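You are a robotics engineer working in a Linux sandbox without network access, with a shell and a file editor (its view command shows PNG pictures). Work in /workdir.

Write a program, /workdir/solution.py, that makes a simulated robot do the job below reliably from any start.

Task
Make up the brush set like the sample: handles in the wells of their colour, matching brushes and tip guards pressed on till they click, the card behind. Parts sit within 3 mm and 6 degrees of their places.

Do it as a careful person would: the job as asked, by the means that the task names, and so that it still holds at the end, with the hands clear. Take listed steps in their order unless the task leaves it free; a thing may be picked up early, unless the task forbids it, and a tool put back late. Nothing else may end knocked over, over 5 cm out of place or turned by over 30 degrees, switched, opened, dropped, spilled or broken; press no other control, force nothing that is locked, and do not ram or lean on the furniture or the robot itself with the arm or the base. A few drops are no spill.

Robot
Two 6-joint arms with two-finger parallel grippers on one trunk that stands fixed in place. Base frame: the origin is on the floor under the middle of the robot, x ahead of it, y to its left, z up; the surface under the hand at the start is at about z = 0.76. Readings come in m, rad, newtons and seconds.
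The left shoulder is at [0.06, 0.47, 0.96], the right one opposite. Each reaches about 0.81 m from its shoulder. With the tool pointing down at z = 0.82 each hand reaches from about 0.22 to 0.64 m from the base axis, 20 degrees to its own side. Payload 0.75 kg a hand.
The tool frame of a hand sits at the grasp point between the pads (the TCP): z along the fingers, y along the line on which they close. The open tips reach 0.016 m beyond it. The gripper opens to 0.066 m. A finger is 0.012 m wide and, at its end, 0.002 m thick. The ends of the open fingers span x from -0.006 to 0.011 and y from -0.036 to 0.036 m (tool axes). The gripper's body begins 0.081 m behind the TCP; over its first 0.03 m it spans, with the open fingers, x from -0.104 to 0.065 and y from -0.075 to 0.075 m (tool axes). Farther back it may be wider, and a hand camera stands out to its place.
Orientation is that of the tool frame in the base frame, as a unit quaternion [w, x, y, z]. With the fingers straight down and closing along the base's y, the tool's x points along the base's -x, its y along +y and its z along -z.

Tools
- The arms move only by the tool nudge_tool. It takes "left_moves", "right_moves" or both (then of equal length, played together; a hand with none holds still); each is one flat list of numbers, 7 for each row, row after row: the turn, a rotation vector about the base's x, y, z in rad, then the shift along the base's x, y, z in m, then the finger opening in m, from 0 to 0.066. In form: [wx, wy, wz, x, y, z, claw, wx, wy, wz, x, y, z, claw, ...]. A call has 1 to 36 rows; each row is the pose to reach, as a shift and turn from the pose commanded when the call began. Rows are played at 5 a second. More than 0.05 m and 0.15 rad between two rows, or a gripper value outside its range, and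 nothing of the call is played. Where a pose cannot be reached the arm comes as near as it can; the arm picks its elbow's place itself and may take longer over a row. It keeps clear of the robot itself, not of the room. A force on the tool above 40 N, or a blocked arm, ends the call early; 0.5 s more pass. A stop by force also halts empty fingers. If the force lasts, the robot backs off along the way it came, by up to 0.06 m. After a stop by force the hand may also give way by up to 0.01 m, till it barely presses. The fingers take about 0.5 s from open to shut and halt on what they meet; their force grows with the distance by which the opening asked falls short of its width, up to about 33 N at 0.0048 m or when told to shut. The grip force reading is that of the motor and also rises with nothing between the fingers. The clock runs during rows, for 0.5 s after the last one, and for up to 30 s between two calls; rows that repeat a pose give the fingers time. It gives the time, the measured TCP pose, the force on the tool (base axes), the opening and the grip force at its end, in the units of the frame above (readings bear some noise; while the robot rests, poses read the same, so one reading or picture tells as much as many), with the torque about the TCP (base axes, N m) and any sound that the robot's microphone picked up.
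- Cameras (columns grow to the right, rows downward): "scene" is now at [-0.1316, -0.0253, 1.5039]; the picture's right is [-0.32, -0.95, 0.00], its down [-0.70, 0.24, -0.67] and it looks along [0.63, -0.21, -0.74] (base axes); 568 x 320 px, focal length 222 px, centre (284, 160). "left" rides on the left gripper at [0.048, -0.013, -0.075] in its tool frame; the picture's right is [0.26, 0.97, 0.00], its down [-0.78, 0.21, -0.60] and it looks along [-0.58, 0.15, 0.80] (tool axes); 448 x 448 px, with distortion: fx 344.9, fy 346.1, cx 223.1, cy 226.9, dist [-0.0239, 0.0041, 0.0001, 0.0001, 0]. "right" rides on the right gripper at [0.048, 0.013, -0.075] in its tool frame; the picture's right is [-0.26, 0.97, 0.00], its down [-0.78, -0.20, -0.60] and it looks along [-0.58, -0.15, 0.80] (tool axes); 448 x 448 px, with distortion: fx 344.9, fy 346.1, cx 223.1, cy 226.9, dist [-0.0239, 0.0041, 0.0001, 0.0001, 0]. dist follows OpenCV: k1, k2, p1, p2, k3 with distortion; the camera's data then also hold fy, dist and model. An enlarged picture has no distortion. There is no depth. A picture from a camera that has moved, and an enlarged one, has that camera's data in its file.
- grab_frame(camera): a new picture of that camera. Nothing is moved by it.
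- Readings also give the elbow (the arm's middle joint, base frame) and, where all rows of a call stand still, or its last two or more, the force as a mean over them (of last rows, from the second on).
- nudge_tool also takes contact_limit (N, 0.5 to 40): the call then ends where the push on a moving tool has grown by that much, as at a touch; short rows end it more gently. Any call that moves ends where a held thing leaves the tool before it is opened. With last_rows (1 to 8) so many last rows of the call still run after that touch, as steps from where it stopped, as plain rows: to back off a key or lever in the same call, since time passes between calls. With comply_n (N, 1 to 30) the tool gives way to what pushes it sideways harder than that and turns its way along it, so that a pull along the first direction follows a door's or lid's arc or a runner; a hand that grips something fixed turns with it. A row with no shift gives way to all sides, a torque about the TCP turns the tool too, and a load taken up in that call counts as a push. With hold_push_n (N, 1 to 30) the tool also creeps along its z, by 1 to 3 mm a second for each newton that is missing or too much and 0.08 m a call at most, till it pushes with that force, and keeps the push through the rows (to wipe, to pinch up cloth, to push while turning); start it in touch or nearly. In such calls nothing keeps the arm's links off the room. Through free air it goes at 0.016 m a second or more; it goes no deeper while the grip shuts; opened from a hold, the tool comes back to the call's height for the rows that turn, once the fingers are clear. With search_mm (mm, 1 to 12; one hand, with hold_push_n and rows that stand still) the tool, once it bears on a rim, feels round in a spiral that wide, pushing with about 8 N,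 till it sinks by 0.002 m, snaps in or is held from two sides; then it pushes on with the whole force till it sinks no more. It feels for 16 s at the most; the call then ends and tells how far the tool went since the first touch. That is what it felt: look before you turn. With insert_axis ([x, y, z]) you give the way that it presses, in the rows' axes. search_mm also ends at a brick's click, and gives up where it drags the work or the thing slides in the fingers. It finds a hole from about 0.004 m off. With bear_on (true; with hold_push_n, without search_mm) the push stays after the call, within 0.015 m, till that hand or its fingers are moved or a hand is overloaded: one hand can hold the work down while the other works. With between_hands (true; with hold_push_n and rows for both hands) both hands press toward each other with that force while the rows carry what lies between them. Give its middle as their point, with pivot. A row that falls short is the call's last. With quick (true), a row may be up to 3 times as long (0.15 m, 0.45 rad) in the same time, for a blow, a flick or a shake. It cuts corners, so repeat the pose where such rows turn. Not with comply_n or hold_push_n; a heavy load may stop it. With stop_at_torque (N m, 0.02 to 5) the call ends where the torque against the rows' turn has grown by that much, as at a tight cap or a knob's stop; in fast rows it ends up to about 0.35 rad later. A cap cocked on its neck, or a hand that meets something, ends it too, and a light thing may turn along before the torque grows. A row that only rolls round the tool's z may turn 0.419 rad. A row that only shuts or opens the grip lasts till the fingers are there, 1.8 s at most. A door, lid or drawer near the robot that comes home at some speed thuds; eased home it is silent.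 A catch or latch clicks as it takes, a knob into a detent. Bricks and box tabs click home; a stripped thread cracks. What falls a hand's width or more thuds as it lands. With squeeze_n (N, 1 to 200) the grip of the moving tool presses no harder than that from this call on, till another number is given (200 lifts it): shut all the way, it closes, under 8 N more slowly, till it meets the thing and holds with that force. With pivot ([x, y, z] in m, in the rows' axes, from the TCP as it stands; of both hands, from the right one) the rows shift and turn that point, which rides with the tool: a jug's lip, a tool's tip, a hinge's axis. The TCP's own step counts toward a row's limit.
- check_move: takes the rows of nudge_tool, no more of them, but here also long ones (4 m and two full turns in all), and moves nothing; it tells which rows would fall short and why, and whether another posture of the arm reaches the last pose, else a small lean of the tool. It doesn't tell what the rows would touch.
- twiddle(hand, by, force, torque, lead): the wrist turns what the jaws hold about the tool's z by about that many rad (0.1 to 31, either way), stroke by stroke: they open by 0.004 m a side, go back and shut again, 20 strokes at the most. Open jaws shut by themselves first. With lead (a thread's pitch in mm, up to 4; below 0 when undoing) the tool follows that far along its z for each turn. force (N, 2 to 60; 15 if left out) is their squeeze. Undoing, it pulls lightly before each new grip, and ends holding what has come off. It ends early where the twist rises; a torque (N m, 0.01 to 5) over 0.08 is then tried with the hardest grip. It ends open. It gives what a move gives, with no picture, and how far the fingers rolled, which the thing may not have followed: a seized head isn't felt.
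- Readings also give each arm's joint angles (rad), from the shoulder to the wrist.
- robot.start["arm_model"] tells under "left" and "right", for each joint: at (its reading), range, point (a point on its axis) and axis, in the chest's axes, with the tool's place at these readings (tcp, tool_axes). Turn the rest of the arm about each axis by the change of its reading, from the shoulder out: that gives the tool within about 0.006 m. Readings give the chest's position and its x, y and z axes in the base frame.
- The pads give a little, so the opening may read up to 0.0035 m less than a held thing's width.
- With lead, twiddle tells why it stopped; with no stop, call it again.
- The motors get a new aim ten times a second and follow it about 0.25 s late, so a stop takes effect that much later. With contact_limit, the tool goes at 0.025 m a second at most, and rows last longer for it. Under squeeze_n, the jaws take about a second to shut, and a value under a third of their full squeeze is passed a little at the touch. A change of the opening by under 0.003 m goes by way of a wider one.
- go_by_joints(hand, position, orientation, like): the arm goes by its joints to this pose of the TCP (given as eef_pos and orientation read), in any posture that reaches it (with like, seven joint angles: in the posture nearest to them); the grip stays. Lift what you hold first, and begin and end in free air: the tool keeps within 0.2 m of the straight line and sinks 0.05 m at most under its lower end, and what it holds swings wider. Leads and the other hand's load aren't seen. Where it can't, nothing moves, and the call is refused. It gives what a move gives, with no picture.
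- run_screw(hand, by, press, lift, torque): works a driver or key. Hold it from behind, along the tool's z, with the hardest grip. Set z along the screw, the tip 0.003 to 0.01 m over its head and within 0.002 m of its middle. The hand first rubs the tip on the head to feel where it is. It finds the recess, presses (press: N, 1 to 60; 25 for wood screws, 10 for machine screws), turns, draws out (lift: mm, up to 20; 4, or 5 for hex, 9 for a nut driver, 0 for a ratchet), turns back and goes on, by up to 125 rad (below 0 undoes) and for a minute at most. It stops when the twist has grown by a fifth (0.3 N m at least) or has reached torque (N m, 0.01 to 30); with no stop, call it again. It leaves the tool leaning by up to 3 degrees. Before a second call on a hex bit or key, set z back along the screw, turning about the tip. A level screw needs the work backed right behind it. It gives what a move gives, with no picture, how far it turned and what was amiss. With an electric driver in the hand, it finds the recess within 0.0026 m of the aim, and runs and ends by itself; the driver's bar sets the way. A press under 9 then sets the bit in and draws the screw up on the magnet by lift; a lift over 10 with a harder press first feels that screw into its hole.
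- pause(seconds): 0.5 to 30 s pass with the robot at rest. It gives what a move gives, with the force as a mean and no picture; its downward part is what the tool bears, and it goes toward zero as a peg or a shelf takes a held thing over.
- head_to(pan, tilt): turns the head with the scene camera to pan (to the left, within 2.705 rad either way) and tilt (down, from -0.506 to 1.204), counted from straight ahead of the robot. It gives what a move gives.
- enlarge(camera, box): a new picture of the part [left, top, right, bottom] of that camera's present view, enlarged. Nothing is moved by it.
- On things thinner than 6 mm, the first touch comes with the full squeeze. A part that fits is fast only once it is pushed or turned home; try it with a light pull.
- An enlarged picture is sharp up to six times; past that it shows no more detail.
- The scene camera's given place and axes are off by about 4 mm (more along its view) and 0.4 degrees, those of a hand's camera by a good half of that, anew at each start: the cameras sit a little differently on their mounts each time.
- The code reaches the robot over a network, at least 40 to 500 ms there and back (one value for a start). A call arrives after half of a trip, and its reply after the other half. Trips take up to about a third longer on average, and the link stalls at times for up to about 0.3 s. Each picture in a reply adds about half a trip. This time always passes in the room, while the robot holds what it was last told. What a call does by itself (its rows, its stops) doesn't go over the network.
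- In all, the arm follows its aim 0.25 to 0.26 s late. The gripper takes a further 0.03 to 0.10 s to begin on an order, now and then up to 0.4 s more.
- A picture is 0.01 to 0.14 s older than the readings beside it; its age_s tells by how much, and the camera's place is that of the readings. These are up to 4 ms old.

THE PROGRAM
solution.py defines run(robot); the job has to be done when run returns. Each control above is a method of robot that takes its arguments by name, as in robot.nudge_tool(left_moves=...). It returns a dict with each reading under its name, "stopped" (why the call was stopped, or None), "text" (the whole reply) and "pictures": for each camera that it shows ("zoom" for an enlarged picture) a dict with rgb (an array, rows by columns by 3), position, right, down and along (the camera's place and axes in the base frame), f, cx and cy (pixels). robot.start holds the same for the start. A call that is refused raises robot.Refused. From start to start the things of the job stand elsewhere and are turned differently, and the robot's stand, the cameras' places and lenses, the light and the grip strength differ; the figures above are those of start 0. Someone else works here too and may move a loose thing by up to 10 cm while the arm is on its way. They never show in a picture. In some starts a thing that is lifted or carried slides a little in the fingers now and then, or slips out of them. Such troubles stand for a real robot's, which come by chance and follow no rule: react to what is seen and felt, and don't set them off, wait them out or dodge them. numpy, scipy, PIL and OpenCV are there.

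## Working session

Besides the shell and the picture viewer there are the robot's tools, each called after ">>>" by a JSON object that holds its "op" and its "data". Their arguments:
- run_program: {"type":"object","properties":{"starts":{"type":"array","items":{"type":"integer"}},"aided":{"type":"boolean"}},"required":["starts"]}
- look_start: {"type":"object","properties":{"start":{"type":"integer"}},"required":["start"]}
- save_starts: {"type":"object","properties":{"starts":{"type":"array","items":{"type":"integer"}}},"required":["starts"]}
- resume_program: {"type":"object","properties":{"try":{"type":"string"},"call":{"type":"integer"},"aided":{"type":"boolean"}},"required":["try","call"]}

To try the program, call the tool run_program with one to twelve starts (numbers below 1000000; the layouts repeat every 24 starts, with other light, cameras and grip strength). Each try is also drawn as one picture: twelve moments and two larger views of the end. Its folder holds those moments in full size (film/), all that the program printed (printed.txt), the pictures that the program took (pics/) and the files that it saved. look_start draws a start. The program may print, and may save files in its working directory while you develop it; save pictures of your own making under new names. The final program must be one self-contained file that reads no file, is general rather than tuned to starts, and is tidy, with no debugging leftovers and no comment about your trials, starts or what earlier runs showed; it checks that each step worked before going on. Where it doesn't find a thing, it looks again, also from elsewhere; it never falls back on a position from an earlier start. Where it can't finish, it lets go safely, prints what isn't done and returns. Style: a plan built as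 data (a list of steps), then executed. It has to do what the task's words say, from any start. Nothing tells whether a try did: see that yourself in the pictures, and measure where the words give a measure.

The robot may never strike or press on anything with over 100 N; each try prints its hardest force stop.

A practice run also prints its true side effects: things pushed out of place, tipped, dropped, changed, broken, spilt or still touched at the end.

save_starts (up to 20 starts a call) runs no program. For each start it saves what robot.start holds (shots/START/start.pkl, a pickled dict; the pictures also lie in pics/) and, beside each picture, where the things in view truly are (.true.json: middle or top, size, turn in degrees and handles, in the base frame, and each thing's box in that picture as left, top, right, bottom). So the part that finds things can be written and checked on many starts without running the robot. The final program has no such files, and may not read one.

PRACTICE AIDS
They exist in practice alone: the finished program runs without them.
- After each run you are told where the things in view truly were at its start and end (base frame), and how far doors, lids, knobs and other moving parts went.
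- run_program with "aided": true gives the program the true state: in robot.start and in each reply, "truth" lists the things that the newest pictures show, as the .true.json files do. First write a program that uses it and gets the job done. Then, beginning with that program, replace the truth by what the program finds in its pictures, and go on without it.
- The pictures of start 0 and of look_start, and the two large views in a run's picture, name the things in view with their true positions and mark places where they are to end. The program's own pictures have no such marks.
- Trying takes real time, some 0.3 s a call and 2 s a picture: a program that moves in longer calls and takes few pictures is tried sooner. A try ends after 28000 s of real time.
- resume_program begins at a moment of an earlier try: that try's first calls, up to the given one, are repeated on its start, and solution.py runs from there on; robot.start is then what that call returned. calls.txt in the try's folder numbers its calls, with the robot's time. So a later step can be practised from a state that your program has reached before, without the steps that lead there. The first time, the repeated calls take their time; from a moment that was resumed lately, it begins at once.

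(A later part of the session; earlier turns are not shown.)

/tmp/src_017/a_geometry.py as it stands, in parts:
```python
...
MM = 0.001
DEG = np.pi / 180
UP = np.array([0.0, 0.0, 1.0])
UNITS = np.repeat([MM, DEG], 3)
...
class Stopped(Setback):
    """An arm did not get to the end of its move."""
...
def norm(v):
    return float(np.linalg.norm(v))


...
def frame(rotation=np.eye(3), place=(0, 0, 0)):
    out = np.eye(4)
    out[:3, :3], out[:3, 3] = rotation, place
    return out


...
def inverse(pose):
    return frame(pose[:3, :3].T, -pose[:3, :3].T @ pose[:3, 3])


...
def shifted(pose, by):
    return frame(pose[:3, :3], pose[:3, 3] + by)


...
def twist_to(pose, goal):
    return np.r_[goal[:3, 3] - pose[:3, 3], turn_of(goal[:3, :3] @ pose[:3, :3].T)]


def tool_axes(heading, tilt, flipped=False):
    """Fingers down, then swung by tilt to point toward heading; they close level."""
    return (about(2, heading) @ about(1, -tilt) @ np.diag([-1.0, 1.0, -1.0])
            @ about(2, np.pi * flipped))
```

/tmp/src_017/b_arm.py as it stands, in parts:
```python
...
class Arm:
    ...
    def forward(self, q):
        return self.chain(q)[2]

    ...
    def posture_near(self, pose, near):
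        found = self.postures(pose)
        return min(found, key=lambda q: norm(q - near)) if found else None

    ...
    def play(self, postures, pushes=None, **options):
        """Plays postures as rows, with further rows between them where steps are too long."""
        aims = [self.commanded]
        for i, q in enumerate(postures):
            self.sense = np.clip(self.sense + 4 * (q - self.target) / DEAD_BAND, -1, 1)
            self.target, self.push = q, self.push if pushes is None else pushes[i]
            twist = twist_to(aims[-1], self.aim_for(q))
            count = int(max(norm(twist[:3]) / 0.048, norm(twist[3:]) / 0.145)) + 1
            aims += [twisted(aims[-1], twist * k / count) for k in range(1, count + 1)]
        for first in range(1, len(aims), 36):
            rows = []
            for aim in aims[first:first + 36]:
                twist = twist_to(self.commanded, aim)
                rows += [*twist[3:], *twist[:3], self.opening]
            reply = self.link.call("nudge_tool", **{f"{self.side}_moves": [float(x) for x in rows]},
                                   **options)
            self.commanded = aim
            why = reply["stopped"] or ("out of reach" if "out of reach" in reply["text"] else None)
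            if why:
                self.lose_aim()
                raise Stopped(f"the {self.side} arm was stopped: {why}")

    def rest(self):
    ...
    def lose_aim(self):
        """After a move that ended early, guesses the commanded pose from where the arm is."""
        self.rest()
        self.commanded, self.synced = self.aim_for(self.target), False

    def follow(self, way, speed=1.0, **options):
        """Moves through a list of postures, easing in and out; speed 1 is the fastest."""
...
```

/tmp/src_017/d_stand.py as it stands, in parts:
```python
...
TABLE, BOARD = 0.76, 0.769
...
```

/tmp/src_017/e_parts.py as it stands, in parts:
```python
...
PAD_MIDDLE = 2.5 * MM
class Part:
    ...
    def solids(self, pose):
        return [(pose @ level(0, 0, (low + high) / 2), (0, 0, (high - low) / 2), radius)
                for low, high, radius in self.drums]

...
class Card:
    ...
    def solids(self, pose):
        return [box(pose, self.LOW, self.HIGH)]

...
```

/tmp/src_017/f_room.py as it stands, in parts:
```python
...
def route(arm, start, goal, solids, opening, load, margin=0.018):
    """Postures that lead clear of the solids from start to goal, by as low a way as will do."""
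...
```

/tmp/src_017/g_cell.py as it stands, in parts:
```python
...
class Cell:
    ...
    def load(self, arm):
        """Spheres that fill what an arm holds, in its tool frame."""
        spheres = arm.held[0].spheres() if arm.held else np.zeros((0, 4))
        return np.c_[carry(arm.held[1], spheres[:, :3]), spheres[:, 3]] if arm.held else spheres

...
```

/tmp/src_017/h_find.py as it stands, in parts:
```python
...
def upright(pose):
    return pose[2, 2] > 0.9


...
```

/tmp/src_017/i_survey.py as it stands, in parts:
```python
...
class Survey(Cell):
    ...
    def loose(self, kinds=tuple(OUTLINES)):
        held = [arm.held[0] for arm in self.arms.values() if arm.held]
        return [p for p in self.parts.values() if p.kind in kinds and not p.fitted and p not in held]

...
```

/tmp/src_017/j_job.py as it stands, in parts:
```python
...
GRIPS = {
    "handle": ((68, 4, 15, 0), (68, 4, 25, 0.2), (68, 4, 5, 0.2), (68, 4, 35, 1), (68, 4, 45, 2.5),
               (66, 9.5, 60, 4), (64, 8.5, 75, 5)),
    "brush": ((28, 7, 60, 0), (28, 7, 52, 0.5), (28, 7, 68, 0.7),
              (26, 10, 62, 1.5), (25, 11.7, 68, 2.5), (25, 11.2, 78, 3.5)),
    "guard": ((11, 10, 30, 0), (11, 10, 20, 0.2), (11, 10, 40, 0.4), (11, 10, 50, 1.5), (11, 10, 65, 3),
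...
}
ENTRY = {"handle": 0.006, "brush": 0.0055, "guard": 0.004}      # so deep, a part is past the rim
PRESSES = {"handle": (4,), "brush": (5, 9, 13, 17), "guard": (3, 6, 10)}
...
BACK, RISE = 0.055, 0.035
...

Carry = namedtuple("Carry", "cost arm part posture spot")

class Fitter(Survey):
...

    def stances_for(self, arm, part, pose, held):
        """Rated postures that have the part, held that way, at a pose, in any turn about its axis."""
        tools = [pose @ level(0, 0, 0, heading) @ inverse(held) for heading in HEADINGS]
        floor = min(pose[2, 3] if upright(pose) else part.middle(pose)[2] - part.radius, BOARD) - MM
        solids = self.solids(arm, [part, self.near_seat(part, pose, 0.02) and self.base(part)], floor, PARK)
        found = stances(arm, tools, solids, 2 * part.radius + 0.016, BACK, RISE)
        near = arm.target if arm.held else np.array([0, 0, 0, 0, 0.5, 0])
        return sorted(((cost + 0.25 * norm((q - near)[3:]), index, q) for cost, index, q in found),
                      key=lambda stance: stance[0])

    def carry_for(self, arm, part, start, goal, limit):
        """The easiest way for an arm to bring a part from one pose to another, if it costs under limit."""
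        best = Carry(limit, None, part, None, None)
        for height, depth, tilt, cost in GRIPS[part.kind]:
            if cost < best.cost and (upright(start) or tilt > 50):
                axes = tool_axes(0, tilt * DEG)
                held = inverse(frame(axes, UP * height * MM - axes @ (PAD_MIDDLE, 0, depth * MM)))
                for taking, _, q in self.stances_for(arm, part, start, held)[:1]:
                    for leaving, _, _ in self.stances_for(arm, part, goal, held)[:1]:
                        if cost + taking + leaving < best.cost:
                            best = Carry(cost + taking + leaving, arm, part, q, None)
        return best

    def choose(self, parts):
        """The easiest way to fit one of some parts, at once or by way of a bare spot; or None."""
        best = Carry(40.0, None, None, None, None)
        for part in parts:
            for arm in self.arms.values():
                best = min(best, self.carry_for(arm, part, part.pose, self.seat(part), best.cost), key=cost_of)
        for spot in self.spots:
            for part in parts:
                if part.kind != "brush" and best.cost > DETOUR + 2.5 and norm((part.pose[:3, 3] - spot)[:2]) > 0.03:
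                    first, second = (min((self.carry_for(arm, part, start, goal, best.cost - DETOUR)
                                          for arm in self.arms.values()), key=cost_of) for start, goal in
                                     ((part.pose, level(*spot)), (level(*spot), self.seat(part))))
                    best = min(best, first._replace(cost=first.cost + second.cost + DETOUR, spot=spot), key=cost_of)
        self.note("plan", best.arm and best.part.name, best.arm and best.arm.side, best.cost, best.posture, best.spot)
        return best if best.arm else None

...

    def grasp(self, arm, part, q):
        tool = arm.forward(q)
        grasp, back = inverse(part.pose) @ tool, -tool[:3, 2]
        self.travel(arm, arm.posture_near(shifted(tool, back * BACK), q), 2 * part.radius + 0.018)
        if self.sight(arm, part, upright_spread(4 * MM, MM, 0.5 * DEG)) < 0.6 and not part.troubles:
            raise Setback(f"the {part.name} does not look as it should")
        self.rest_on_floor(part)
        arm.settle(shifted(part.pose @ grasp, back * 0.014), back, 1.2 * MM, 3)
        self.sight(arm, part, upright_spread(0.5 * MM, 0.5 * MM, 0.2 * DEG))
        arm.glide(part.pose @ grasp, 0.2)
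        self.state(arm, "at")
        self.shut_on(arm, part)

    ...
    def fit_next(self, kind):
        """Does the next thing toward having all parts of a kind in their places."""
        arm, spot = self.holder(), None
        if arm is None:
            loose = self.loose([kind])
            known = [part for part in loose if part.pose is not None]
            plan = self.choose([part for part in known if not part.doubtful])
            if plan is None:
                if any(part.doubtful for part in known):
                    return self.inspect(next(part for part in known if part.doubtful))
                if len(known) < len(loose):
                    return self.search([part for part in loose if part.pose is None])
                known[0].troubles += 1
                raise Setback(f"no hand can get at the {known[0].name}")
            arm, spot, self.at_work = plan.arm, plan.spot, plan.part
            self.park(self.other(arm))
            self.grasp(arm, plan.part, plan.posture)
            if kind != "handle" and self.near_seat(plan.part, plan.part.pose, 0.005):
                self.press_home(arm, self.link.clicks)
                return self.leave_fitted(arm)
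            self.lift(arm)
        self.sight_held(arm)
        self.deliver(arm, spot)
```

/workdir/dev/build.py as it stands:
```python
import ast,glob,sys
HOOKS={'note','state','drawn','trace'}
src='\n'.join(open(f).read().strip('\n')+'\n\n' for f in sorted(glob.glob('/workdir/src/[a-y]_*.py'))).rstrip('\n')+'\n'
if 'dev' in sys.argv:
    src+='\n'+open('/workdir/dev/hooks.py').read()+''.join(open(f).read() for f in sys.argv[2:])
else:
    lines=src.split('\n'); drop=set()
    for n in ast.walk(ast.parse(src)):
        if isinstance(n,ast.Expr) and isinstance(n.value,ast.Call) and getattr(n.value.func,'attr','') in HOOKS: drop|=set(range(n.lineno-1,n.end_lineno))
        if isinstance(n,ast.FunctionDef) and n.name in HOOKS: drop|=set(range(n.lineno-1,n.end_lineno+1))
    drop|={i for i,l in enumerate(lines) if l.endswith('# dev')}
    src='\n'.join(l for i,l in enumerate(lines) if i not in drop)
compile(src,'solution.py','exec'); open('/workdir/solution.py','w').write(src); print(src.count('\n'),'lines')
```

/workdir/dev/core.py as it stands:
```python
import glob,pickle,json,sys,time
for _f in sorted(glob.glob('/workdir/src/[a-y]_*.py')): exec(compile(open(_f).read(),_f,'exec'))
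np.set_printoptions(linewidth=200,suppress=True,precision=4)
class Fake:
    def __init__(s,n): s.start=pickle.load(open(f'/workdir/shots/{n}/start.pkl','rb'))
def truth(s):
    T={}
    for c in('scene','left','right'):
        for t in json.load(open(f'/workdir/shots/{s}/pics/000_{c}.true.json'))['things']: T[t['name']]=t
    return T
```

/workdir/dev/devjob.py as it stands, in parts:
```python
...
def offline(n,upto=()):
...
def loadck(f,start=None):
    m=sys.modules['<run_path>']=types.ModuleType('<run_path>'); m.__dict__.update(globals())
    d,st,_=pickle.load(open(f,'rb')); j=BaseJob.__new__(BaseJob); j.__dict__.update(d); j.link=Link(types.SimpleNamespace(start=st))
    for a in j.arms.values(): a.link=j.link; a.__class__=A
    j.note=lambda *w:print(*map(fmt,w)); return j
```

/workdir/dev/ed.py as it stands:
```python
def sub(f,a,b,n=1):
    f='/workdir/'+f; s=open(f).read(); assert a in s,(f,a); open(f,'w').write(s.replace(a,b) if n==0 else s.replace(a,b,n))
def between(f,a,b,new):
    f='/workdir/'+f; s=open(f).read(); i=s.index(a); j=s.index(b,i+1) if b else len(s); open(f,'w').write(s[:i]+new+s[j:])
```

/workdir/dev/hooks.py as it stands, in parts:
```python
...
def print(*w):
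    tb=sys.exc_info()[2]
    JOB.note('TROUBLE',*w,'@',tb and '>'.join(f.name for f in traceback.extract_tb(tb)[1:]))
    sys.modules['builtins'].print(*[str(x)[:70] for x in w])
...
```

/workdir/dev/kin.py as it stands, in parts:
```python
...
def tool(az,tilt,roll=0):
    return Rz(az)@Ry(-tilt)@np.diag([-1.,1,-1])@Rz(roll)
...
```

```bash
cd /workdir; for r in 0 1 13; do echo == $r; sed -n '/plan card/,$p' runs/017_start$r/log.txt | grep -v "settle\|CHECK\|spots" | sed 's/  */ /g' | cut -c1-170; done
```

```text
== 0
 701.0 #430 plan card 5.904 [-0.3,0.8,1.3,0.8,1.6,-2.3]
 711.0 #432 card [0.5074,-0.4009,0.7687] [-0.5,-0.6,-0.3,0.5,0.2,-4.3]
 722.9 #436 at e [-0.7,-1.2,0.6] w22.1 F [-1.1,0.0,1.2] 
 724.3 #437 shut e [-0.6,-1.3,0.4] w1.8 F [-2.2,1.8,3.9] 
 725.7 #438 up e [-1.4,-1.9,-3.1] w1.8 F [1.5,-0.9,-5.1] 
 730.9 #440 set [-0.9,0.1,0.8,-0.2,0.2,-0.7] 0.8277
 749.7 #443 card seen [2.9,-2.8,-4.1,-0.1,-2.9,-0.1] off seat [4.4,17.4,37.2,-0.1,-3.5,0.0]
 753.5 #444 card (5, 6, 12, 5) [-0.00415992 0.00636863 0.0114846 ] e [-0.6,-0.5,-0.5] w1.8 F [-0.1,-2.9,1.4] off [0.8,-7.8,18.3]
 754.9 #445 card (5, 6, 2.5, 5) [-0.00441428 0.00646028 0.00191828] e [-0.6,-0.3,-0.6] w1.8 F [-1.5,-4.9,2.3] off [1.0,-7.8,9.1]
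 756.5 #446 card (5, -2.5, 2.5, 5) [-0.00444457 0.00226195 0.00059901] e [-1.3,-3.0,-1.9] w1.8 F [-3.0,-7.2,2.3] off [2.9,-3.8,7.4]
 757.9 #447 card (5, -2, -7, 5) [-0.00604504 0.00196989 -0.00762804] e [0.5,-2.9,-0.6] w1.9 F [-2.1,-2.0,4.0] off [4.5,-4.1,-0.9]
 759.3 #448 card (-3.5, 0, -7, 5) [-0.00059957 0.0034105 -0.00833274] e [2.8,-4.5,-1.3] w1.8 F [2.5,-1.0,-0.5] off [-1.6,-4.2,-1.3]
 760.9 #449 card (-2, 0, -14, 2.5) [-0.0002472 0.00316774 -0.01597233] e [1.1,-3.4,-2.0] w1.8 F [2.3,2.6,-4.4] off [-1.3,-3.2,-12.5]
 762.5 #450 card (-1.5, 0, -21.0, 0) [ 0.00023052 0.0028961 -0.02241817] e [0.2,-2.7,-1.4] w1.8 F [0.5,2.3,-2.0] off [-1.6,-2.9,-22.5]
 762.5 #451 card seen [-0.0,-0.1,-1.7,0.0,0.1,0.0] off seat [0.2,3.2,-3.1,0.5,0.0,-0.2]
 763.8 #452 card (-1.5, 0, -21.0, 0) [ 0.00023932 0.00293021 -0.02412706] e [-0.6,-2.2,-3.1] w1.8 F [1.1,4.9,-4.7] off [-1.6,-2.9,-24.2]
 767.4 #456 card corners [-2.3,-2.2]
 767.4 #456 SURVEY
 781.9 #462 stand score 1.828
 781.9 #463 set [-1.5,-1.3,0.1,-0.0,-0.1,-0.0] 0.3692
== 1
 769.7 #413 plan card 8.952 [0.6,0.6,1.5,-0.4,1.4,2.3]
 780.7 #415 card [0.4586,-0.3815,0.7655] [-3.3,-6.8,-3.5,-0.6,-0.0,-3.7]
 795.8 #419 at e [0.1,0.3,0.5] w22.0 F [0.6,0.1,2.6] 
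 797.4 #420 shut e [0.6,0.0,0.5] w1.9 F [1.6,0.7,3.1] 
 799.0 #421 up e [-0.1,0.1,-1.8] w1.9 F [1.3,2.0,-4.6] 
 804.4 #423 set [0.2,0.3,-0.3,-0.2,-0.1,-0.1] 0.6098
 832.3 #428 card seen [-3.1,-1.3,2.0,0.0,0.9,0.1] off seat [-5.6,21.8,47.7,0.1,1.3,0.3]
 837.2 #429 card (5, 6, 12, 5) [0.00434413 0.0053057 0.00917516] e [-0.1,-0.1,-2.8] w1.9 F [6.6,13.9,-0.3] off [6.5,1.0,16.1]
 838.8 #430 card (5, 6, 2.5, 5) [0.00398448 0.00462876 0.00083841] e [-1.4,0.0,-1.7] w1.9 F [-4.9,-10.2,-0.2] off [5.9,1.0,8.2]
 841.1 #431 card (5, -2.5, 2.5, 5) [ 0.0036847 -0.00131962 0.00125244] e [-0.0,1.0,-1.3] w1.9 F [6.8,12.9,-2.4] off [1.6,-3.3,8.1]
 842.7 #432 card (5, -2, -7, 5) [ 0.00298423 -0.00117709 -0.00531147] e [-1.0,1.3,1.7] w1.9 F [0.0,-0.4,2.2] off [1.1,-2.8,1.8]
 844.5 #433 card (-3.5, 0, -7, 5) [ 1.67893924e-03 9.50508003e-05 -5.57616111e-03] e [4.3,-3.7,1.4] w1.9 F [-4.1,-11.5,-1.7] off [0.5,-1.5,1.4]
 846.3 #434 card (-2, 0, -14, 2.5) [ 0.00176593 -0.00031974 -0.01488933] e [3.0,-2.3,-0.9] w1.9 F [7.4,11.8,-1.4] off [0.6,-1.7,-11.2]
 848.1 #435 card (-1.5, 0, -21.0, 0) [ 0.0011911 -0.00010516 -0.02142423] e [2.2,-1.8,-0.5] w1.9 F [6.7,12.4,-0.9] off [0.6,-0.9,-21.6]
 848.1 #436 card seen [0.1,-0.0,-0.6,-0.0,-0.1,-0.0] off seat [1.3,-0.3,-1.2,-0.2,-0.0,-0.1]
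 849.9 #437 card (-1.5, 0, -21.0, 0) [ 0.00110329 -0.00032781 -0.02202379] e [1.3,-1.2,-1.0] w1.9 F [4.7,6.2,-2.0] off [0.4,-1.0,-22.1]
 854.0 #441 card corners [-2.1,-2.0]
 854.0 #441 SURVEY
 867.9 #446 stand score 3.046
 867.9 #447 set [-0.0,0.8,0.9,-0.3,-0.1,0.1] 0.6822
== 13
 700.9 #402 plan card 2.489 [-0.4,1.0,1.3,1.0,1.8,-2.4]
 712.0 #404 card [0.4851,-0.4110,0.7656] [2.7,-3.0,-3.4,-0.9,-0.1,-2.3]
 725.4 #408 at e [-0.3,-0.4,-0.0] w22.1 F [-6.9,3.4,3.1] 
 726.9 #409 shut e [-0.2,-0.7,-0.4] w1.9 F [-5.4,2.9,5.3] 
 728.4 #410 up e [-0.6,-1.1,-2.9] w1.9 F [7.1,-3.3,-5.7] 
 735.1 #412 set [-1.7,-1.4,0.2,-0.1,0.0,0.2] 0.806
 739.4 #414 card seen [-0.3,-0.0,1.7,0.1,1.0,0.3] off seat [0.9,18.8,42.1,0.2,0.7,0.5]
 742.9 #415 card (5, 6, 12, 5) [-0.00467575 0.00538094 0.01070834] e [-0.7,0.2,-1.3] w1.9 F [1.6,-0.1,1.4] off [5.5,4.2,17.5]
 744.4 #416 card (5, 6, 2.5, 5) [-0.00484428 0.00400844 0.00074919] e [-1.7,0.1,-1.7] w1.9 F [-4.1,-0.3,3.3] off [4.4,4.4,7.9]
 745.9 #417 card (5, -2.5, 2.5, 5) [-0.00383948 -0.0013538 0.00162545] e [0.8,-1.0,-0.9] w1.9 F [5.7,1.5,-6.3] off [-0.7,3.5,8.8]
 747.4 #418 card (5, -2, -7, 5) [-0.00356686 -0.0014463 -0.00791427] e [0.5,-1.2,-0.9] w1.9 F [-2.7,-0.7,4.4] off [-1.3,3.3,-0.8]
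 748.9 #419 card (-3.5, 0, -7, 5) [ 0.00070474 -0.001959 -0.00841206] e [-2.3,3.0,-1.4] w1.9 F [-1.7,4.6,1.1] off [-2.8,-0.9,-1.2]
 750.7 #420 card (-2, 0, -14, 2.5) [ 0.00047839 -0.00131283 -0.01545476] e [-1.2,1.4,-1.4] w1.9 F [0.3,1.4,-3.2] off [-1.5,-0.5,-11.6]
 752.4 #421 card (-1.5, 0, -21.0, 0) [ 0.00123445 -0.00076841 -0.02118141] e [-0.8,0.3,-0.2] w1.9 F [-1.5,0.5,-4.1] off [-1.2,-1.2,-21.1]
 752.4 #422 card seen [-0.3,-0.2,0.4,0.3,0.3,0.1] off seat [1.0,-1.4,0.3,0.4,0.3,0.3]
 754.0 #423 card (-1.5, 0, -21.0, 0) [ 4.22614014e-04 1.61829568e-05 -2.14655038e-02] e [0.2,0.4,-0.5] w1.9 F [1.3,-0.9,-5.1] off [0.2,-0.4,-21.8]
 757.8 #427 card corners [-0.7,-0.7]
 757.8 #427 SURVEY
 770.2 #432 stand score 3.195
 770.2 #433 set [0.9,-0.3,-0.2,-0.0,0.2,0.0] 0.8035
```

```bash
cd /workdir/dev; cat > t21.py <<'E'
from devjob import *
j=loadck('/workdir/runs/017_start0/ck_264.pkl'); arm=j.arms['right']
plan=j.choose([p for p in j.loose(['brush'])]); q=plan.posture; tool=arm.forward(q)
goal=arm.posture_near(shifted(tool,-tool[:3,2]*BACK),q)
way=route(arm,arm.target,goal,j.solids(arm),.032,j.load(arm))
print(arm.target); print(np.array(way)); print(arm.limits.T, arm.offsets)
rows=[]
arm.play=lambda P,**o: rows.extend(P)
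arm.follow(way,1.0); print(np.c_[np.arange(len(rows))+1,np.array(rows)][18:])
E
python3 t21.py
```

```text
plan yellow brush right 3.362 [-0.5,0.5,2.6,-0.8,-1.0,0.0] None
[ 1.4018  0.4157  1.9669  1.8702 -1.128  -0.8406]
[[ 1.4411  0.3517  1.96    1.9237 -1.1773 -0.9043]
 [ 1.4807  0.2937  1.9432  1.9717 -1.2329 -0.9668]
 [ 0.3756 -0.3     1.6     0.      0.9     0.    ]
 [-0.8105 -0.0318  2.8047 -1.3929 -0.9383  0.422 ]
 [-0.7271  0.1377  2.7872 -1.2027 -0.9561  0.2337]
 [-0.6506  0.3007  2.7522 -1.0458 -1.0009  0.0887]]
[[-3.0543 -1.8151  0.0349 -3.0543 -1.8326 -3.0543]
 [ 3.0543  1.2217  3.1067  3.0543  2.1991  3.0543]] [ 0.032  -0.0012 -0.0007 -0.0516 -0.0457 -0.052 ]
[[19.      0.4451 -0.2626  1.6216  0.1241  0.7658 -0.0608]
 [20.      0.3846 -0.2952  1.6028  0.0161  0.8826 -0.0079]
 [21.      0.3221 -0.2879  1.6543 -0.0628  0.8172  0.019 ]
 [22.      0.2594 -0.2737  1.718  -0.1365  0.7199  0.0413]
 [23.      0.1966 -0.2595  1.7818 -0.2102  0.6226  0.0637]
 [24.      0.1338 -0.2453  1.8456 -0.2839  0.5253  0.086 ]
 [25.      0.0686 -0.2306  1.9118 -0.3605  0.4242  0.1092]
 [26.     -0.0134 -0.212   1.9951 -0.4568  0.2971  0.1384]
 [27.     -0.0954 -0.1935  2.0784 -0.5531  0.17    0.1676]
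 [28.     -0.1774 -0.175   2.1617 -0.6494  0.043   0.1967]
 [29.     -0.2594 -0.1564  2.2449 -0.7457 -0.0841  0.2259]
 [30.     -0.3414 -0.1379  2.3282 -0.842  -0.2112  0.2551]
 [31.     -0.4234 -0.1194  2.4115 -0.9383 -0.3383  0.2843]
 [32.     -0.5054 -0.1008  2.4948 -1.0346 -0.4654  0.3134]
 [33.     -0.5874 -0.0823  2.5781 -1.1309 -0.5925  0.3426]
 [34.     -0.6694 -0.0637  2.6614 -1.2272 -0.7196  0.3718]
 [35.     -0.7514 -0.0452  2.7447 -1.3234 -0.8466  0.401 ]
 [36.     -0.795  -0.0002  2.8015 -1.3575 -0.9416  0.3869]
 [37.     -0.7393  0.1131  2.7897 -1.2304 -0.9535  0.2611]
 [38.     -0.6804  0.2371  2.7658 -1.107  -0.9834  0.1453]
 [39.     -0.6506  0.3007  2.7522 -1.0458 -1.0009  0.0887]]
```

```bash
cd /workdir/dev; python3 - <<'E'
from ed import *
sub('src/j_job.py','''              (26, 10, 62, 1.5), (25, 11.7, 68, 2.5), (25, 11.2, 78, 3.5)),''','''              (26, 10, 62, 1.5), (25, 11.7, 68, 2.5), (25, 11.2, 78, 3.5), (21.5, 11.5, 72, 4), (21.5, 12, 88, 4.5)),''')
sub('src/j_job.py','''ENTRY = {''','''ROOMS = ((0.016, 0), (0.009, 2.5), (0.0055, 6))      # how much wider than a part the fingers open, and a cost
ENTRY = {''')
sub('src/j_job.py','"cost arm part posture spot"','"cost arm part posture room spot", defaults=[None] * 5')
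sub('src/j_job.py','def stances_for(self, arm, part, pose, held):','def stances_for(self, arm, part, pose, held, room=ROOMS[0][0]):')
sub('src/j_job.py','2 * part.radius + 0.016, BACK','2 * part.radius + room, BACK')
between('src/j_job.py','''        best = Carry(limit, None, part, None, None)''','''    def choose(''','''        best = Carry(limit)
        for height, depth, tilt, cost in GRIPS[part.kind]:
            if cost < best.cost and (upright(start) or tilt > 50):
                axes = tool_axes(0, tilt * DEG)
                held = inverse(frame(axes, UP * height * MM - axes @ (PAD_MIDDLE, 0, depth * MM)))
                for leaving, _, _ in self.stances_for(arm, part, goal, held)[:1]:
                    for room, tight in ROOMS:
                        if cost + leaving + tight < best.cost:
                            for taking, _, q in self.stances_for(arm, part, start, held, room)[:1]:
                                best = min(best, Carry(cost + leaving + tight + taking, arm, part, q, room), key=cost_of)
        return best

''')
sub('src/j_job.py','best = Carry(40.0, None, None, None, None)','best = Carry(40.0)')
sub('src/j_job.py','best.posture, best.spot)','best.posture, best.room, best.spot)')
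sub('src/j_job.py','def grasp(self, arm, part, q):','def grasp(self, arm, part, q, room):')
sub('src/j_job.py','2 * part.radius + 0.018)','2 * part.radius + room + MM)')
sub('src/j_job.py','plan.part, plan.posture)','plan.part, plan.posture, plan.room)')
sub('src/b_arm.py','''            why = reply["stopped"] or ("out of reach" if "out of reach" in reply["text"] else None)
            if why:
                self.lose_aim()
                raise Stopped(f"the {self.side} arm was stopped: {why}")
''','''            if reply["stopped"]:
                self.lose_aim()
                raise Stopped(f"the {self.side} arm was stopped: {reply['stopped']}")
            if "out of reach" in reply["text"] and norm(twist_to(self.read_pose, aim) / UNITS) > 20:
                self.lose_aim()
                raise Stopped(f"the {self.side} arm could not follow")
        if np.abs(self.joints - self.target).max() > 0.5:
            self.lose_aim()
            raise Stopped(f"the {self.side} arm has taken another posture")
''')
E
cat > t22.py <<'E'
from devjob import *
j=loadck('/workdir/runs/017_start17/ck_281.pkl'); t=time.time(); print(j.choose(j.loose(['brush'])),time.time()-t)
for n in range(0,24,3):
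    t=time.time(); j=offline(n); j.spots=[np.array([.39,0,BOARD])]; a=j.choose(j.loose(['handle']))
    j=offline(n,['handle']); b=j.choose([p for p in j.loose(['brush']) if p.pose is not None])
    j=offline(n,['handle','brush']); j.spots=[np.array([.39,0,BOARD])]; c=j.choose([p for p in j.loose(['guard']) if p.pose is not None]); print(n,[(round(x.cost,1),x.room) for x in (a,b,c) if x],time.time()-t)
E
python3 t22.py 2>&1 | tail -20
```

```text
plan blue brush right 9.059 [0.1,0.3,2.2,-0.3,0.6,1.8] 0.009 None
Carry(cost=np.float64(9.058654622250863), arm=<devjob.A object at 0x7f9cde21af90>, part=<core.Part object at 0x7f9cddd19590>, posture=array([ 0.0557,  0.3077,  2.1912, -0.2622,  0.6457,  1.7562]), room=0.009, spot=None) 2.05190372467041
0 [(np.float64(1.1), 0.016), (np.float64(1.5), 0.016), (np.float64(0.4), 0.016)] 8.498897075653076
3 [(np.float64(0.8), 0.016), (np.float64(1.9), 0.016), (np.float64(0.2), 0.016)] 7.798998594284058
6 [(np.float64(0.5), 0.016), (np.float64(2.3), 0.016), (np.float64(0.4), 0.016)] 8.87914252281189
9 [(np.float64(0.6), 0.016), (np.float64(2.3), 0.016)] 8.441547155380249
12 [(np.float64(0.6), 0.016), (np.float64(1.8), 0.016), (np.float64(0.8), 0.016)] 10.401832103729248
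15 [(np.float64(0.2), 0.016), (np.float64(2.0), 0.016), (np.float64(0.7), 0.016)] 8.132529735565186
18 [(np.float64(0.8), 0.016), (np.float64(2.1), 0.016), (np.float64(0.3), 0.016)] 8.947226762771606
21 [(np.float64(0.1), 0.016), (np.float64(2.2), 0.016), (np.float64(0.3), 0.016)] 6.583820343017578
```

```bash
cd /workdir/dev; python3 build.py dev; df -h /workdir | tail -1; du -sh /workdir/runs
```

```text
2294 lines
/dev/vda        252G  2.9G   79G   4% /
1.5G	/workdir/runs
```

>>> {"op": "run_program", "data": {"starts": [41,26,27,28,29,30,31,33]}}

```text
start 41: the program ran to its end; ended at 836 s after 494 calls; force stops 0; side effects: none; picture: runs/018_start41/film.png
truly, at the start (base frame, m): empty brush stand middle [0.479, -0.146, 0.778], turned -93.0 degrees; red handle middle [0.468, 0.144, 0.809], turned -81.0 degrees; yellow handle middle [0.452, 0.251, 0.809], turned -81.0 degrees; green handle middle [0.467, 0.118, 0.809], turned -55.0 degrees; blue handle middle [0.46, 0.198, 0.809], turned -81.0 degrees; header card middle [0.491, -0.438, 0.826], turned -99.0 degrees; thin nylon brush middle [0.387, -0.394, 0.837], turned -99.0 degrees; red tip guard middle [0.382, 0.077, 0.777], turned -81.0 degrees; slim nylon brush middle [0.37, -0.501, 0.837], turned -99.0 degrees; yellow tip guard middle [0.352, 0.164, 0.777], turned -59.0 degrees; medium nylon brush middle [0.395, -0.34, 0.837], turned -99.0 degrees; green tip guard middle [0.358, 0.237, 0.777], turned -81.0 degrees; thick nylon brush middle [0.397, -0.53, 0.787], turned 167.0 degrees; blue tip guard middle [0.374, 0.13, 0.777], turned -81.0 degrees; brush board middle [0.432, -0.428, 0.772], turned -99.0 degrees; handle board middle [0.42, 0.164, 0.77], turned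 -81.0 degrees
truly, at the end (base frame, m): empty brush stand middle [0.479, -0.146, 0.778], turned -93.0 degrees; red handle middle [0.473, -0.074, 0.808], turned -44.0 degrees; yellow handle middle [0.47, -0.121, 0.808], turned -83.0 degrees; green handle middle [0.467, -0.17, 0.808], turned -8.0 degrees; blue handle middle [0.464, -0.217, 0.808], turned -115.0 degrees; header card middle [0.5, -0.148, 0.825], turned -93.0 degrees; thin nylon brush middle [0.473, -0.074, 0.901], turned -83.0 degrees; red tip guard middle [0.473, -0.074, 0.968], turned -75.0 degrees; slim nylon brush middle [0.47, -0.121, 0.901], turned -143.0 degrees; yellow tip guard middle [0.47, -0.121, 0.968], turned -52.0 degrees; medium nylon brush middle [0.467, -0.17, 0.901], turned -92.0 degrees; green tip guard middle [0.467, -0.17, 0.968], turned -103.0 degrees; thick nylon brush middle [0.464, -0.217, 0.901], turned -91.0 degrees; blue tip guard middle [0.464, -0.217, 0.968], turned -109.0 degrees; brush board middle [0.433, -0.428, 0.772], turned -99.0 degrees
truly, parts that move: bench drawer slides from 0 (shut) to 250 (open) mm: 0 at the start, 0 to 0 on the way, 0 at the end; black feeder lever turns from 0 (shut) to 8 (open) degrees: -0 at the start, -0 to -0 on the way, -0 at the end; blue rod lock knob turns from 0 (shut) to 120 (open) degrees: -0 at the start, -0 to -0 on the way, -0 at the end; picker slide slides from 0 (shut) to 22 (open) mm: -0 at the start, -0 to -0 on the way, -0 at the end; taped feeder weight slides from 50 (shut) to 158 (open) mm: 49.4 at the start, 49.4 to 49.4 on the way, 49.4 at the end; green start button slides from 0 (shut) to 3 (open) mm: -0 at the start, -0 to -0 on the way, -0 at the end
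the blue guard is not where it was

start 26: the program ran to its end; ended at 708 s after 395 calls; force stops 0; side effects: none; picture: runs/018_start26/film.png
truly, at the start (base frame, m): empty brush stand middle [0.426, -0.113, 0.778], turned -173.0 degrees; red handle middle [0.459, 0.081, 0.809], turned -89.0 degrees; yellow handle middle [0.457, 0.189, 0.809], turned -89.0 degrees; green handle middle [0.459, 0.027, 0.809], turned -89.0 degrees; blue handle middle [0.458, 0.135, 0.809], turned -89.0 degrees; header card middle [0.506, -0.402, 0.826], turned -86.0 degrees; thin nylon brush middle [0.394, -0.382, 0.837], turned -86.0 degrees; red tip guard middle [0.363, 0.014, 0.777], turned -129.0 degrees; slim nylon brush middle [0.401, -0.49, 0.837], turned -86.0 degrees; yellow tip guard middle [0.363, 0.134, 0.777], turned -89.0 degrees; medium nylon brush middle [0.391, -0.328, 0.837], turned -86.0 degrees; green tip guard middle [0.362, 0.188, 0.777], turned -89.0 degrees; thick nylon brush middle [0.397, -0.436, 0.837], turned -86.0 degrees; blue tip guard middle [0.364, 0.08, 0.777], turned -89.0 degrees; handle board middle [0.413, 0.107, 0.77], turned -89.0 degrees; bench drawer middle [0.408, -0.07, 0.669], slid to 0.0 (shut 0.0, open 0.25)
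truly, at the end (base frame, m): empty brush stand middle [0.426, -0.113, 0.778], turned -173.0 degrees; red handle middle [0.497, -0.092, 0.808], turned -123.0 degrees; yellow handle middle [0.449, -0.098, 0.808], turned -63.0 degrees; green handle middle [0.401, -0.105, 0.808], turned -112.0 degrees; blue handle middle [0.353, -0.11, 0.808], turned -173.0 degrees; header card middle [0.429, -0.133, 0.825], turned -173.0 degrees; thin nylon brush middle [0.497, -0.092, 0.901], turned 30.0 degrees; red tip guard middle [0.497, -0.092, 0.968], turned -132.0 degrees; slim nylon brush middle [0.449, -0.098, 0.901], turned 60.0 degrees; yellow tip guard middle [0.449, -0.098, 0.968], turned -121.0 degrees; medium nylon brush middle [0.401, -0.105, 0.901], turned 23.0 degrees; green tip guard middle [0.401, -0.105, 0.968], turned -113.0 degrees; thick nylon brush middle [0.353, -0.11, 0.901], turned -39.0 degrees; blue tip guard middle [0.353, -0.11, 0.968], turned -101.0 degrees
truly, parts that move: bench drawer slides from 0 (shut) to 250 (open) mm: 0 at the start, 0 to 0 on the way, 0 at the end; black feeder lever turns from 0 (shut) to 8 (open) degrees: -0 at the start, -0 to -0 on the way, -0 at the end

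start 27: the program ran to its end; ended at 813 s after 415 calls; force stops 0; side effects: none; picture: runs/018_start27/film.png
truly, at the start (base frame, m): empty brush stand middle [0.418, -0.089, 0.778], turned -172.0 degrees; red handle middle [0.478, 0.121, 0.809], turned -86.0 degrees; yellow handle middle [0.47, 0.229, 0.809], turned -86.0 degrees; green handle middle [0.482, 0.067, 0.809], turned -86.0 degrees; blue handle middle [0.474, 0.175, 0.809], turned -86.0 degrees; header card middle [0.497, -0.35, 0.826], turned -85.0 degrees; thin nylon brush middle [0.385, -0.333, 0.837], turned -85.0 degrees; red tip guard middle [0.393, 0.073, 0.777], turned -53.0 degrees; slim nylon brush middle [0.395, -0.44, 0.837], turned -85.0 degrees; yellow tip guard middle [0.379, 0.168, 0.777], turned -86.0 degrees; medium nylon brush middle [0.381, -0.279, 0.837], turned -85.0 degrees; green tip guard middle [0.375, 0.238, 0.777], turned -48.0 degrees; thick nylon brush middle [0.39, -0.387, 0.837], turned -85.0 degrees; blue tip guard middle [0.374, 0.104, 0.777], turned 12.0 degrees; handle board middle [0.431, 0.145, 0.77], turned -86.0 degrees; brush board middle [0.438, -0.355, 0.772], turned -85.0 degrees
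truly, at the end (base frame, m): empty brush stand middle [0.418, -0.089, 0.778], turned -172.0 degrees; red handle middle [0.489, -0.068, 0.808], turned 173.0 degrees; yellow handle middle [0.44, -0.075, 0.808], turned -74.0 degrees; green handle middle [0.393, -0.081, 0.808], turned -124.0 degrees; blue handle middle [0.345, -0.088, 0.808], turned -90.0 degrees; header card middle [0.421, -0.11, 0.825], turned -172.0 degrees; thin nylon brush middle [0.489, -0.068, 0.901], turned -18.0 degrees; red tip guard middle [0.489, -0.068, 0.968], turned -65.0 degrees; slim nylon brush middle [0.44, -0.075, 0.901], turned 36.0 degrees; yellow tip guard middle [0.44, -0.075, 0.968], turned 164.0 degrees; medium nylon brush middle [0.393, -0.081, 0.901], turned -25.0 degrees; green tip guard middle [0.393, -0.081, 0.968], turned -120.0 degrees; thick nylon brush middle [0.345, -0.088, 0.901], turned -50.0 degrees; blue tip guard middle [0.345, -0.088, 0.968], turned 1.0 degrees
truly, parts that move: bench drawer slides from 0 (shut) to 250 (open) mm: 0 at the start, 0 to 0 on the way, 0 at the end; black feeder lever turns from 0 (shut) to 8 (open) degrees: -0 at the start, -0 to -0 on the way, -0 at the end; picker slide slides from 0 (shut) to 22 (open) mm: -0 at the start, -0 to -0 on the way, -0 at the end; blue rod lock knob turns from 0 (shut) to 120 (open) degrees: -0 at the start, -0 to -0 on the way, -0 at the end

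start 28: the program ran to its end; ended at 892 s after 572 calls; force stops 0; side effects: none; picture: runs/018_start28/film.png
truly, at the start (base frame, m): empty brush stand middle [0.401, -0.151, 0.778], turned 53.0 degrees; red handle middle [0.505, 0.071, 0.809], turned -88.0 degrees; yellow handle middle [0.502, 0.179, 0.809], turned -88.0 degrees; green handle middle [0.507, 0.017, 0.809], turned -88.0 degrees; blue handle middle [0.503, 0.125, 0.809], turned -88.0 degrees; header card middle [0.47, -0.394, 0.826], turned -92.0 degrees; thin nylon brush middle [0.36, -0.363, 0.837], turned -92.0 degrees; slim nylon brush middle [0.357, -0.471, 0.837], turned -92.0 degrees; medium nylon brush middle [0.362, -0.309, 0.837], turned -92.0 degrees; thick nylon brush middle [0.359, -0.417, 0.837], turned -92.0 degrees; brush board middle [0.41, -0.392, 0.772], turned -92.0 degrees; bristle hank middle [0.618, 0.385, 0.774], turned -90.0 degrees; paper band middle [0.618, 0.385, 0.774], turned -90.0 degrees; bristle hank middle [0.6, 0.322, 0.774], turned -20.0 degrees; paper band middle [0.6, 0.322, 0.774], turned -20.0 degrees; cup lid middle [0.745, 0.417, 0.884], turned -90.0 degrees
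truly, at the end (base frame, m): empty brush stand middle [0.401, -0.151, 0.778], turned 53.0 degrees; red handle middle [0.366, -0.215, 0.808], turned -152.0 degrees; yellow handle middle [0.395, -0.177, 0.808], turned -127.0 degrees; green handle middle [0.425, -0.139, 0.808], turned -69.0 degrees; header card middle [0.47, -0.394, 0.826], turned -92.0 degrees; thin nylon brush middle [0.36, -0.363, 0.837], turned -92.0 degrees; red tip guard middle [0.41, 0.014, 0.777], turned -88.0 degrees; slim nylon brush middle [0.357, -0.471, 0.837], turned -92.0 degrees; yellow tip guard middle [0.398, 0.101, 0.777], turned 95.0 degrees; medium nylon brush middle [0.362, -0.309, 0.837], turned -92.0 degrees; green tip guard middle [0.405, 0.175, 0.777], turned -88.0 degrees; thick nylon brush middle [0.359, -0.417, 0.837], turned -92.0 degrees; blue tip guard middle [0.408, 0.068, 0.777], turned -88.0 degrees; brush board middle [0.41, -0.392, 0.772], turned -92.0 degrees
truly, parts that move: bench drawer slides from 0 (shut) to 250 (open) mm: 0 at the start, 0 to 0 on the way, 0 at the end; black feeder lever turns from 0 (shut) to 8 (open) degrees: -0 at the start, -0 to -0 on the way, -0 at the end; picker slide slides from 0 (shut) to 22 (open) mm: -0 at the start, -0 to -0 on the way, -0 at the end
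the blue handle is not in the hand
the blue handle is not in the hand
the blue handle is not in the hand
the blue handle is not where it seemed to be
the blue handle is not to be found
the blue handle is not to be found
the blue handle is not to be found
the blue handle is not to be found
the blue handle is not to be found
the blue handle is not to be found
the blue handle is not to be found
the blue handle is not to be found
the blue handle is not to be found
the blue handle is not to be found
the blue handle is not to be found
the blue handle is not to be found
not done: put the handles into the wells of their colour
not done: press the brushes into the handles
not done: press the tip guards onto the brushes
not done: stand the card in the slot behind them

start 29: the program ran to its end; ended at 863 s after 436 calls; force stops 0; side effects: none; picture: runs/018_start29/film.png
truly, at the start (base frame, m): empty brush stand middle [0.421, -0.129, 0.778], turned -170.0 degrees; red handle middle [0.467, 0.075, 0.809], turned -82.0 degrees; yellow handle middle [0.452, 0.182, 0.809], turned -82.0 degrees; green handle middle [0.474, 0.022, 0.809], turned -82.0 degrees; blue handle middle [0.459, 0.129, 0.809], turned -82.0 degrees; header card middle [0.511, -0.381, 0.826], turned -89.0 degrees; thin nylon brush middle [0.401, -0.355, 0.837], turned -89.0 degrees; red tip guard middle [0.38, 0.009, 0.777], turned -82.0 degrees; slim nylon brush middle [0.402, -0.463, 0.837], turned -89.0 degrees; yellow tip guard middle [0.365, 0.116, 0.777], turned -82.0 degrees; medium nylon brush middle [0.401, -0.301, 0.837], turned -89.0 degrees; green tip guard middle [0.376, 0.175, 0.777], turned 27.0 degrees; thick nylon brush middle [0.402, -0.409, 0.837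], turned -89.0 degrees; blue tip guard middle [0.373, 0.062, 0.777], turned -82.0 degrees; brush board middle [0.451, -0.382, 0.772], turned -89.0 degrees; handle board middle [0.418, 0.096, 0.77], turned -82.0 degrees
truly, at the end (base frame, m): empty brush stand middle [0.421, -0.129, 0.778], turned -170.0 degrees; red handle middle [0.489, -0.104, 0.808], turned -62.0 degrees; yellow handle middle [0.442, -0.113, 0.808], turned -47.0 degrees; green handle middle [0.395, -0.122, 0.808], turned -110.0 degrees; blue handle middle [0.347, -0.131, 0.808], turned 179.0 degrees; header card middle [0.424, -0.149, 0.825], turned -169.0 degrees; thin nylon brush middle [0.489, -0.104, 0.901], turned -18.0 degrees; red tip guard middle [0.489, -0.104, 0.968], turned -91.0 degrees; slim nylon brush middle [0.442, -0.113, 0.901], turned -18.0 degrees; yellow tip guard middle [0.442, -0.113, 0.968], turned -121.0 degrees; medium nylon brush middle [0.395, -0.122, 0.901], turned -18.0 degrees; green tip guard middle [0.395, -0.122, 0.968], turned 8.0 degrees; thick nylon brush middle [0.347, -0.131, 0.901], turned -48.0 degrees; blue tip guard middle [0.347, -0.131, 0.968], turned -91.0 degrees
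truly, parts that move: bench drawer slides from 0 (shut) to 250 (open) mm: 0 at the start, 0 to 0 on the way, 0 at the end; black feeder lever turns from 0 (shut) to 8 (open) degrees: -0 at the start, -0 to -0 on the way, -0 at the end
the card is not where it should be

start 30: the program ran to its end; ended at 1297 s after 869 calls; force stops 0; side effects: none; picture: runs/018_start30/film.png
truly, at the start (base frame, m): empty brush stand middle [0.377, -0.113, 0.778], turned 142.0 degrees; red handle middle [0.4, 0.135, 0.809], turned -94.0 degrees; yellow handle middle [0.406, 0.243, 0.809], turned -94.0 degrees; green handle middle [0.396, 0.082, 0.809], turned -94.0 degrees; blue handle middle [0.403, 0.189, 0.809], turned -94.0 degrees; header card middle [0.424, -0.35, 0.826], turned -90.0 degrees; thin nylon brush middle [0.314, -0.323, 0.837], turned -90.0 degrees; red tip guard middle [0.301, 0.088, 0.777], turned -94.0 degrees; slim nylon brush middle [0.315, -0.431, 0.837], turned -90.0 degrees; yellow tip guard middle [0.308, 0.195, 0.777], turned -94.0 degrees; medium nylon brush middle [0.314, -0.269, 0.837], turned -90.0 degrees; green tip guard middle [0.299, 0.248, 0.777], turned 80.0 degrees; thick nylon brush middle [0.314, -0.377, 0.837], turned -90.0 degrees; blue tip guard middle [0.305, 0.141, 0.777], turned -94.0 degrees; brush board middle [0.364, -0.35, 0.772], turned -90.0 degrees; handle board middle [0.356, 0.165, 0.77], turned -94.0 degrees
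truly, at the end (base frame, m): empty brush stand middle [0.377, -0.113, 0.778], turned 142.0 degrees; red handle middle [0.44, -0.149, 0.808], turned -153.0 degrees; yellow handle middle [0.402, -0.12, 0.808], turned -142.0 degrees; green handle middle [0.365, -0.09, 0.808], turned -31.0 degrees; blue handle middle [0.327, -0.06, 0.808], turned -90.0 degrees; header card middle [0.364, -0.13, 0.825], turned 142.0 degrees; thin nylon brush middle [0.44, -0.149, 0.901], turned 63.0 degrees; red tip guard middle [0.44, -0.149, 0.968], turned -112.0 degrees; slim nylon brush middle [0.402, -0.12, 0.901], turned -155.0 degrees; yellow tip guard middle [0.402, -0.119, 0.968], turned -103.0 degrees; medium nylon brush middle [0.365, -0.09, 0.901], turned 51.0 degrees; green tip guard middle [0.365, -0.09, 0.968], turned 154.0 degrees; thick nylon brush middle [0.327, -0.06, 0.901], turned 177.0 degrees; blue tip guard middle [0.327, -0.06, 0.968], turned -123.0 degrees
truly, parts that move: bench drawer slides from 0 (shut) to 250 (open) mm: 0 at the start, 0 to 0 on the way, 0 at the end; black feeder lever turns from 0 (shut) to 8 (open) degrees: -0 at the start, -0 to -0 on the way, -0 at the end; blue rod lock knob turns from 0 (shut) to 120 (open) degrees: -0 at the start, -0 to -0 on the way, -0 at the end; white clamp lever turns from 0 (shut) to 60 (open) degrees: 0 at the start, 0 to 0 on the way, 0 at the end; clamp jaw slides from 0 (shut) to 8 (open) mm: 0 at the start, 0 to 0 on the way, 0 at the end; taped feeder weight slides from 50 (shut) to 158 (open) mm: 49.4 at the start, 49.4 to 49.4 on the way, 49.4 at the end
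the blue brush does not look as it should
the blue handle is not where it was
the blue handle is not where it was
the red guard does not go in
the red guard does not go in
the red guard does not go in
the red guard does not go in
the green guard is not where it was
the right arm could not follow
the right arm could not follow
the right arm could not follow

start 31: the program ran to its end; ended at 844 s after 500 calls; force stops 0; side effects: none; picture: runs/018_start31/film.png
truly, at the start (base frame, m): empty brush stand middle [0.434, -0.14, 0.778], turned 123.0 degrees; red handle middle [0.452, 0.087, 0.809], turned -90.0 degrees; yellow handle middle [0.452, 0.195, 0.809], turned -90.0 degrees; green handle middle [0.452, 0.033, 0.809], turned -90.0 degrees; blue handle middle [0.452, 0.141, 0.809], turned -90.0 degrees; header card middle [0.486, -0.44, 0.826], turned -96.0 degrees; thin nylon brush middle [0.379, -0.402, 0.837], turned -96.0 degrees; red tip guard middle [0.357, 0.033, 0.777], turned -90.0 degrees; slim nylon brush middle [0.368, -0.509, 0.837], turned -96.0 degrees; yellow tip guard middle [0.357, 0.141, 0.777], turned -90.0 degrees; medium nylon brush middle [0.384, -0.348, 0.837], turned -96.0 degrees; green tip guard middle [0.371, 0.203, 0.777], turned 126.0 degrees; thick nylon brush middle [0.374, -0.456, 0.837], turned -96.0 degrees; blue tip guard middle [0.357, 0.087, 0.777], turned -90.0 degrees; handle board middle [0.407, 0.114, 0.77], turned -90.0 degrees; bench drawer middle [0.408, -0.07, 0.669], slid to 0.0 (shut 0.0, open 0.25)
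truly, at the end (base frame, m): empty brush stand middle [0.434, -0.14, 0.778], turned 123.0 degrees; red handle middle [0.482, -0.195, 0.808], turned -148.0 degrees; yellow handle middle [0.456, -0.154, 0.808], turned -60.0 degrees; green handle middle [0.431, -0.114, 0.808], turned -108.0 degrees; blue handle middle [0.404, -0.073, 0.808], turned -68.0 degrees; header card middle [0.416, -0.152, 0.825], turned 123.0 degrees; thin nylon brush middle [0.482, -0.195, 0.901], turned 56.0 degrees; red tip guard middle [0.482, -0.195, 0.968], turned -105.0 degrees; slim nylon brush middle [0.456, -0.154, 0.901], turned -4.0 degrees; yellow tip guard middle [0.456, -0.154, 0.968], turned -127.0 degrees; medium nylon brush middle [0.431, -0.114, 0.901], turned -74.0 degrees; green tip guard middle [0.431, -0.114, 0.968], turned 119.0 degrees; thick nylon brush middle [0.404, -0.073, 0.901], turned -93.0 degrees; blue tip guard middle [0.404, -0.073, 0.968], turned -37.0 degrees; brush board middle [0.426, -0.435, 0.772], turned -95.0 degrees
truly, parts that move: bench drawer slides from 0 (shut) to 250 (open) mm: 0 at the start, 0 to 0 on the way, 0 at the end; black feeder lever turns from 0 (shut) to 8 (open) degrees: -0 at the start, -0 to -0 on the way, -0 at the end; taped feeder weight slides from 50 (shut) to 158 (open) mm: 49.4 at the start, 49.4 to 49.4 on the way, 49.4 at the end
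the stand is not where it was
the stand is not where it was
the stand is not where it was
the stand is not where it was
the stand is not where it was
the stand is not where it was
the stand is not where it was
the stand is not where it was
the stand is not where it was
the stand is not where it was
the stand is not where it was
the stand is not where it was
the stand is not where it was
the stand is not where it was
the stand is not where it was
the stand is not where it was

start 33: the program ran to its end; ended at 767 s after 443 calls; force stops 0; side effects: none; picture: runs/018_start33/film.png
truly, at the start (base frame, m): empty brush stand middle [0.383, -0.209, 0.778], turned -153.0 degrees; red handle middle [0.435, 0.059, 0.809], turned -84.0 degrees; yellow handle middle [0.425, 0.166, 0.809], turned -84.0 degrees; green handle middle [0.44, 0.005, 0.809], turned -84.0 degrees; blue handle middle [0.43, 0.112, 0.809], turned -84.0 degrees; header card middle [0.433, -0.463, 0.826], turned -95.0 degrees; thin nylon brush middle [0.326, -0.427, 0.837], turned -95.0 degrees; slim nylon brush middle [0.317, -0.535, 0.837], turned -95.0 degrees; medium nylon brush middle [0.33, -0.373, 0.837], turned -95.0 degrees; thick nylon brush middle [0.321, -0.481, 0.837], turned -95.0 degrees; brush board middle [0.373, -0.458, 0.772], turned -95.0 degrees; bristle hank middle [0.568, 0.335, 0.774], turned -90.0 degrees; paper band middle [0.568, 0.335, 0.774], turned -90.0 degrees; cup lid middle [0.695, 0.367, 0.884], turned -90.0 degrees; bristle hank middle [0.55, 0.272, 0.774], turned -20.0 degrees; paper band middle [0.55, 0.272, 0.774], turned -20.0 degrees
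truly, at the end (base frame, m): empty brush stand middle [0.383, -0.209, 0.778], turned -153.0 degrees; red handle middle [0.442, -0.167, 0.808], turned -118.0 degrees; yellow handle middle [0.399, -0.189, 0.808], turned -117.0 degrees; green handle middle [0.356, -0.21, 0.808], turned -98.0 degrees; blue handle middle [0.314, -0.231, 0.808], turned -150.0 degrees; header card middle [0.392, -0.228, 0.825], turned -153.0 degrees; thin nylon brush middle [0.442, -0.167, 0.901], turned 123.0 degrees; red tip guard middle [0.442, -0.167, 0.968], turned -108.0 degrees; slim nylon brush middle [0.399, -0.189, 0.901], turned -87.0 degrees; yellow tip guard middle [0.399, -0.189, 0.968], turned -107.0 degrees; medium nylon brush middle [0.356, -0.21, 0.901], turned -38.0 degrees; green tip guard middle [0.356, -0.21, 0.968], turned -127.0 degrees; thick nylon brush middle [0.314, -0.231, 0.901], turned -170.0 degrees; blue tip guard middle [0.314, -0.231, 0.968], turned -148.0 degrees; brush board middle [0.368, -0.456, 0.772], turned -96.0 degrees
truly, parts that move: bench drawer slides from 0 (shut) to 250 (open) mm: 0 at the start, 0 to 0 on the way, 0 at the end; black feeder lever turns from 0 (shut) to 8 (open) degrees: -0 at the start, -0 to -0 on the way, -0 at the end; blue rod lock knob turns from 0 (shut) to 120 (open) degrees: -0 at the start, -0 to -0 on the way, -0 at the end; picker slide slides from 0 (shut) to 22 (open) mm: -0 at the start, -0 to -0 on the way, -0 at the end; taped feeder weight slides from 50 (shut) to 158 (open) mm: 49.4 at the start, 49.4 to 49.4 on the way, 49.4 at the end
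```

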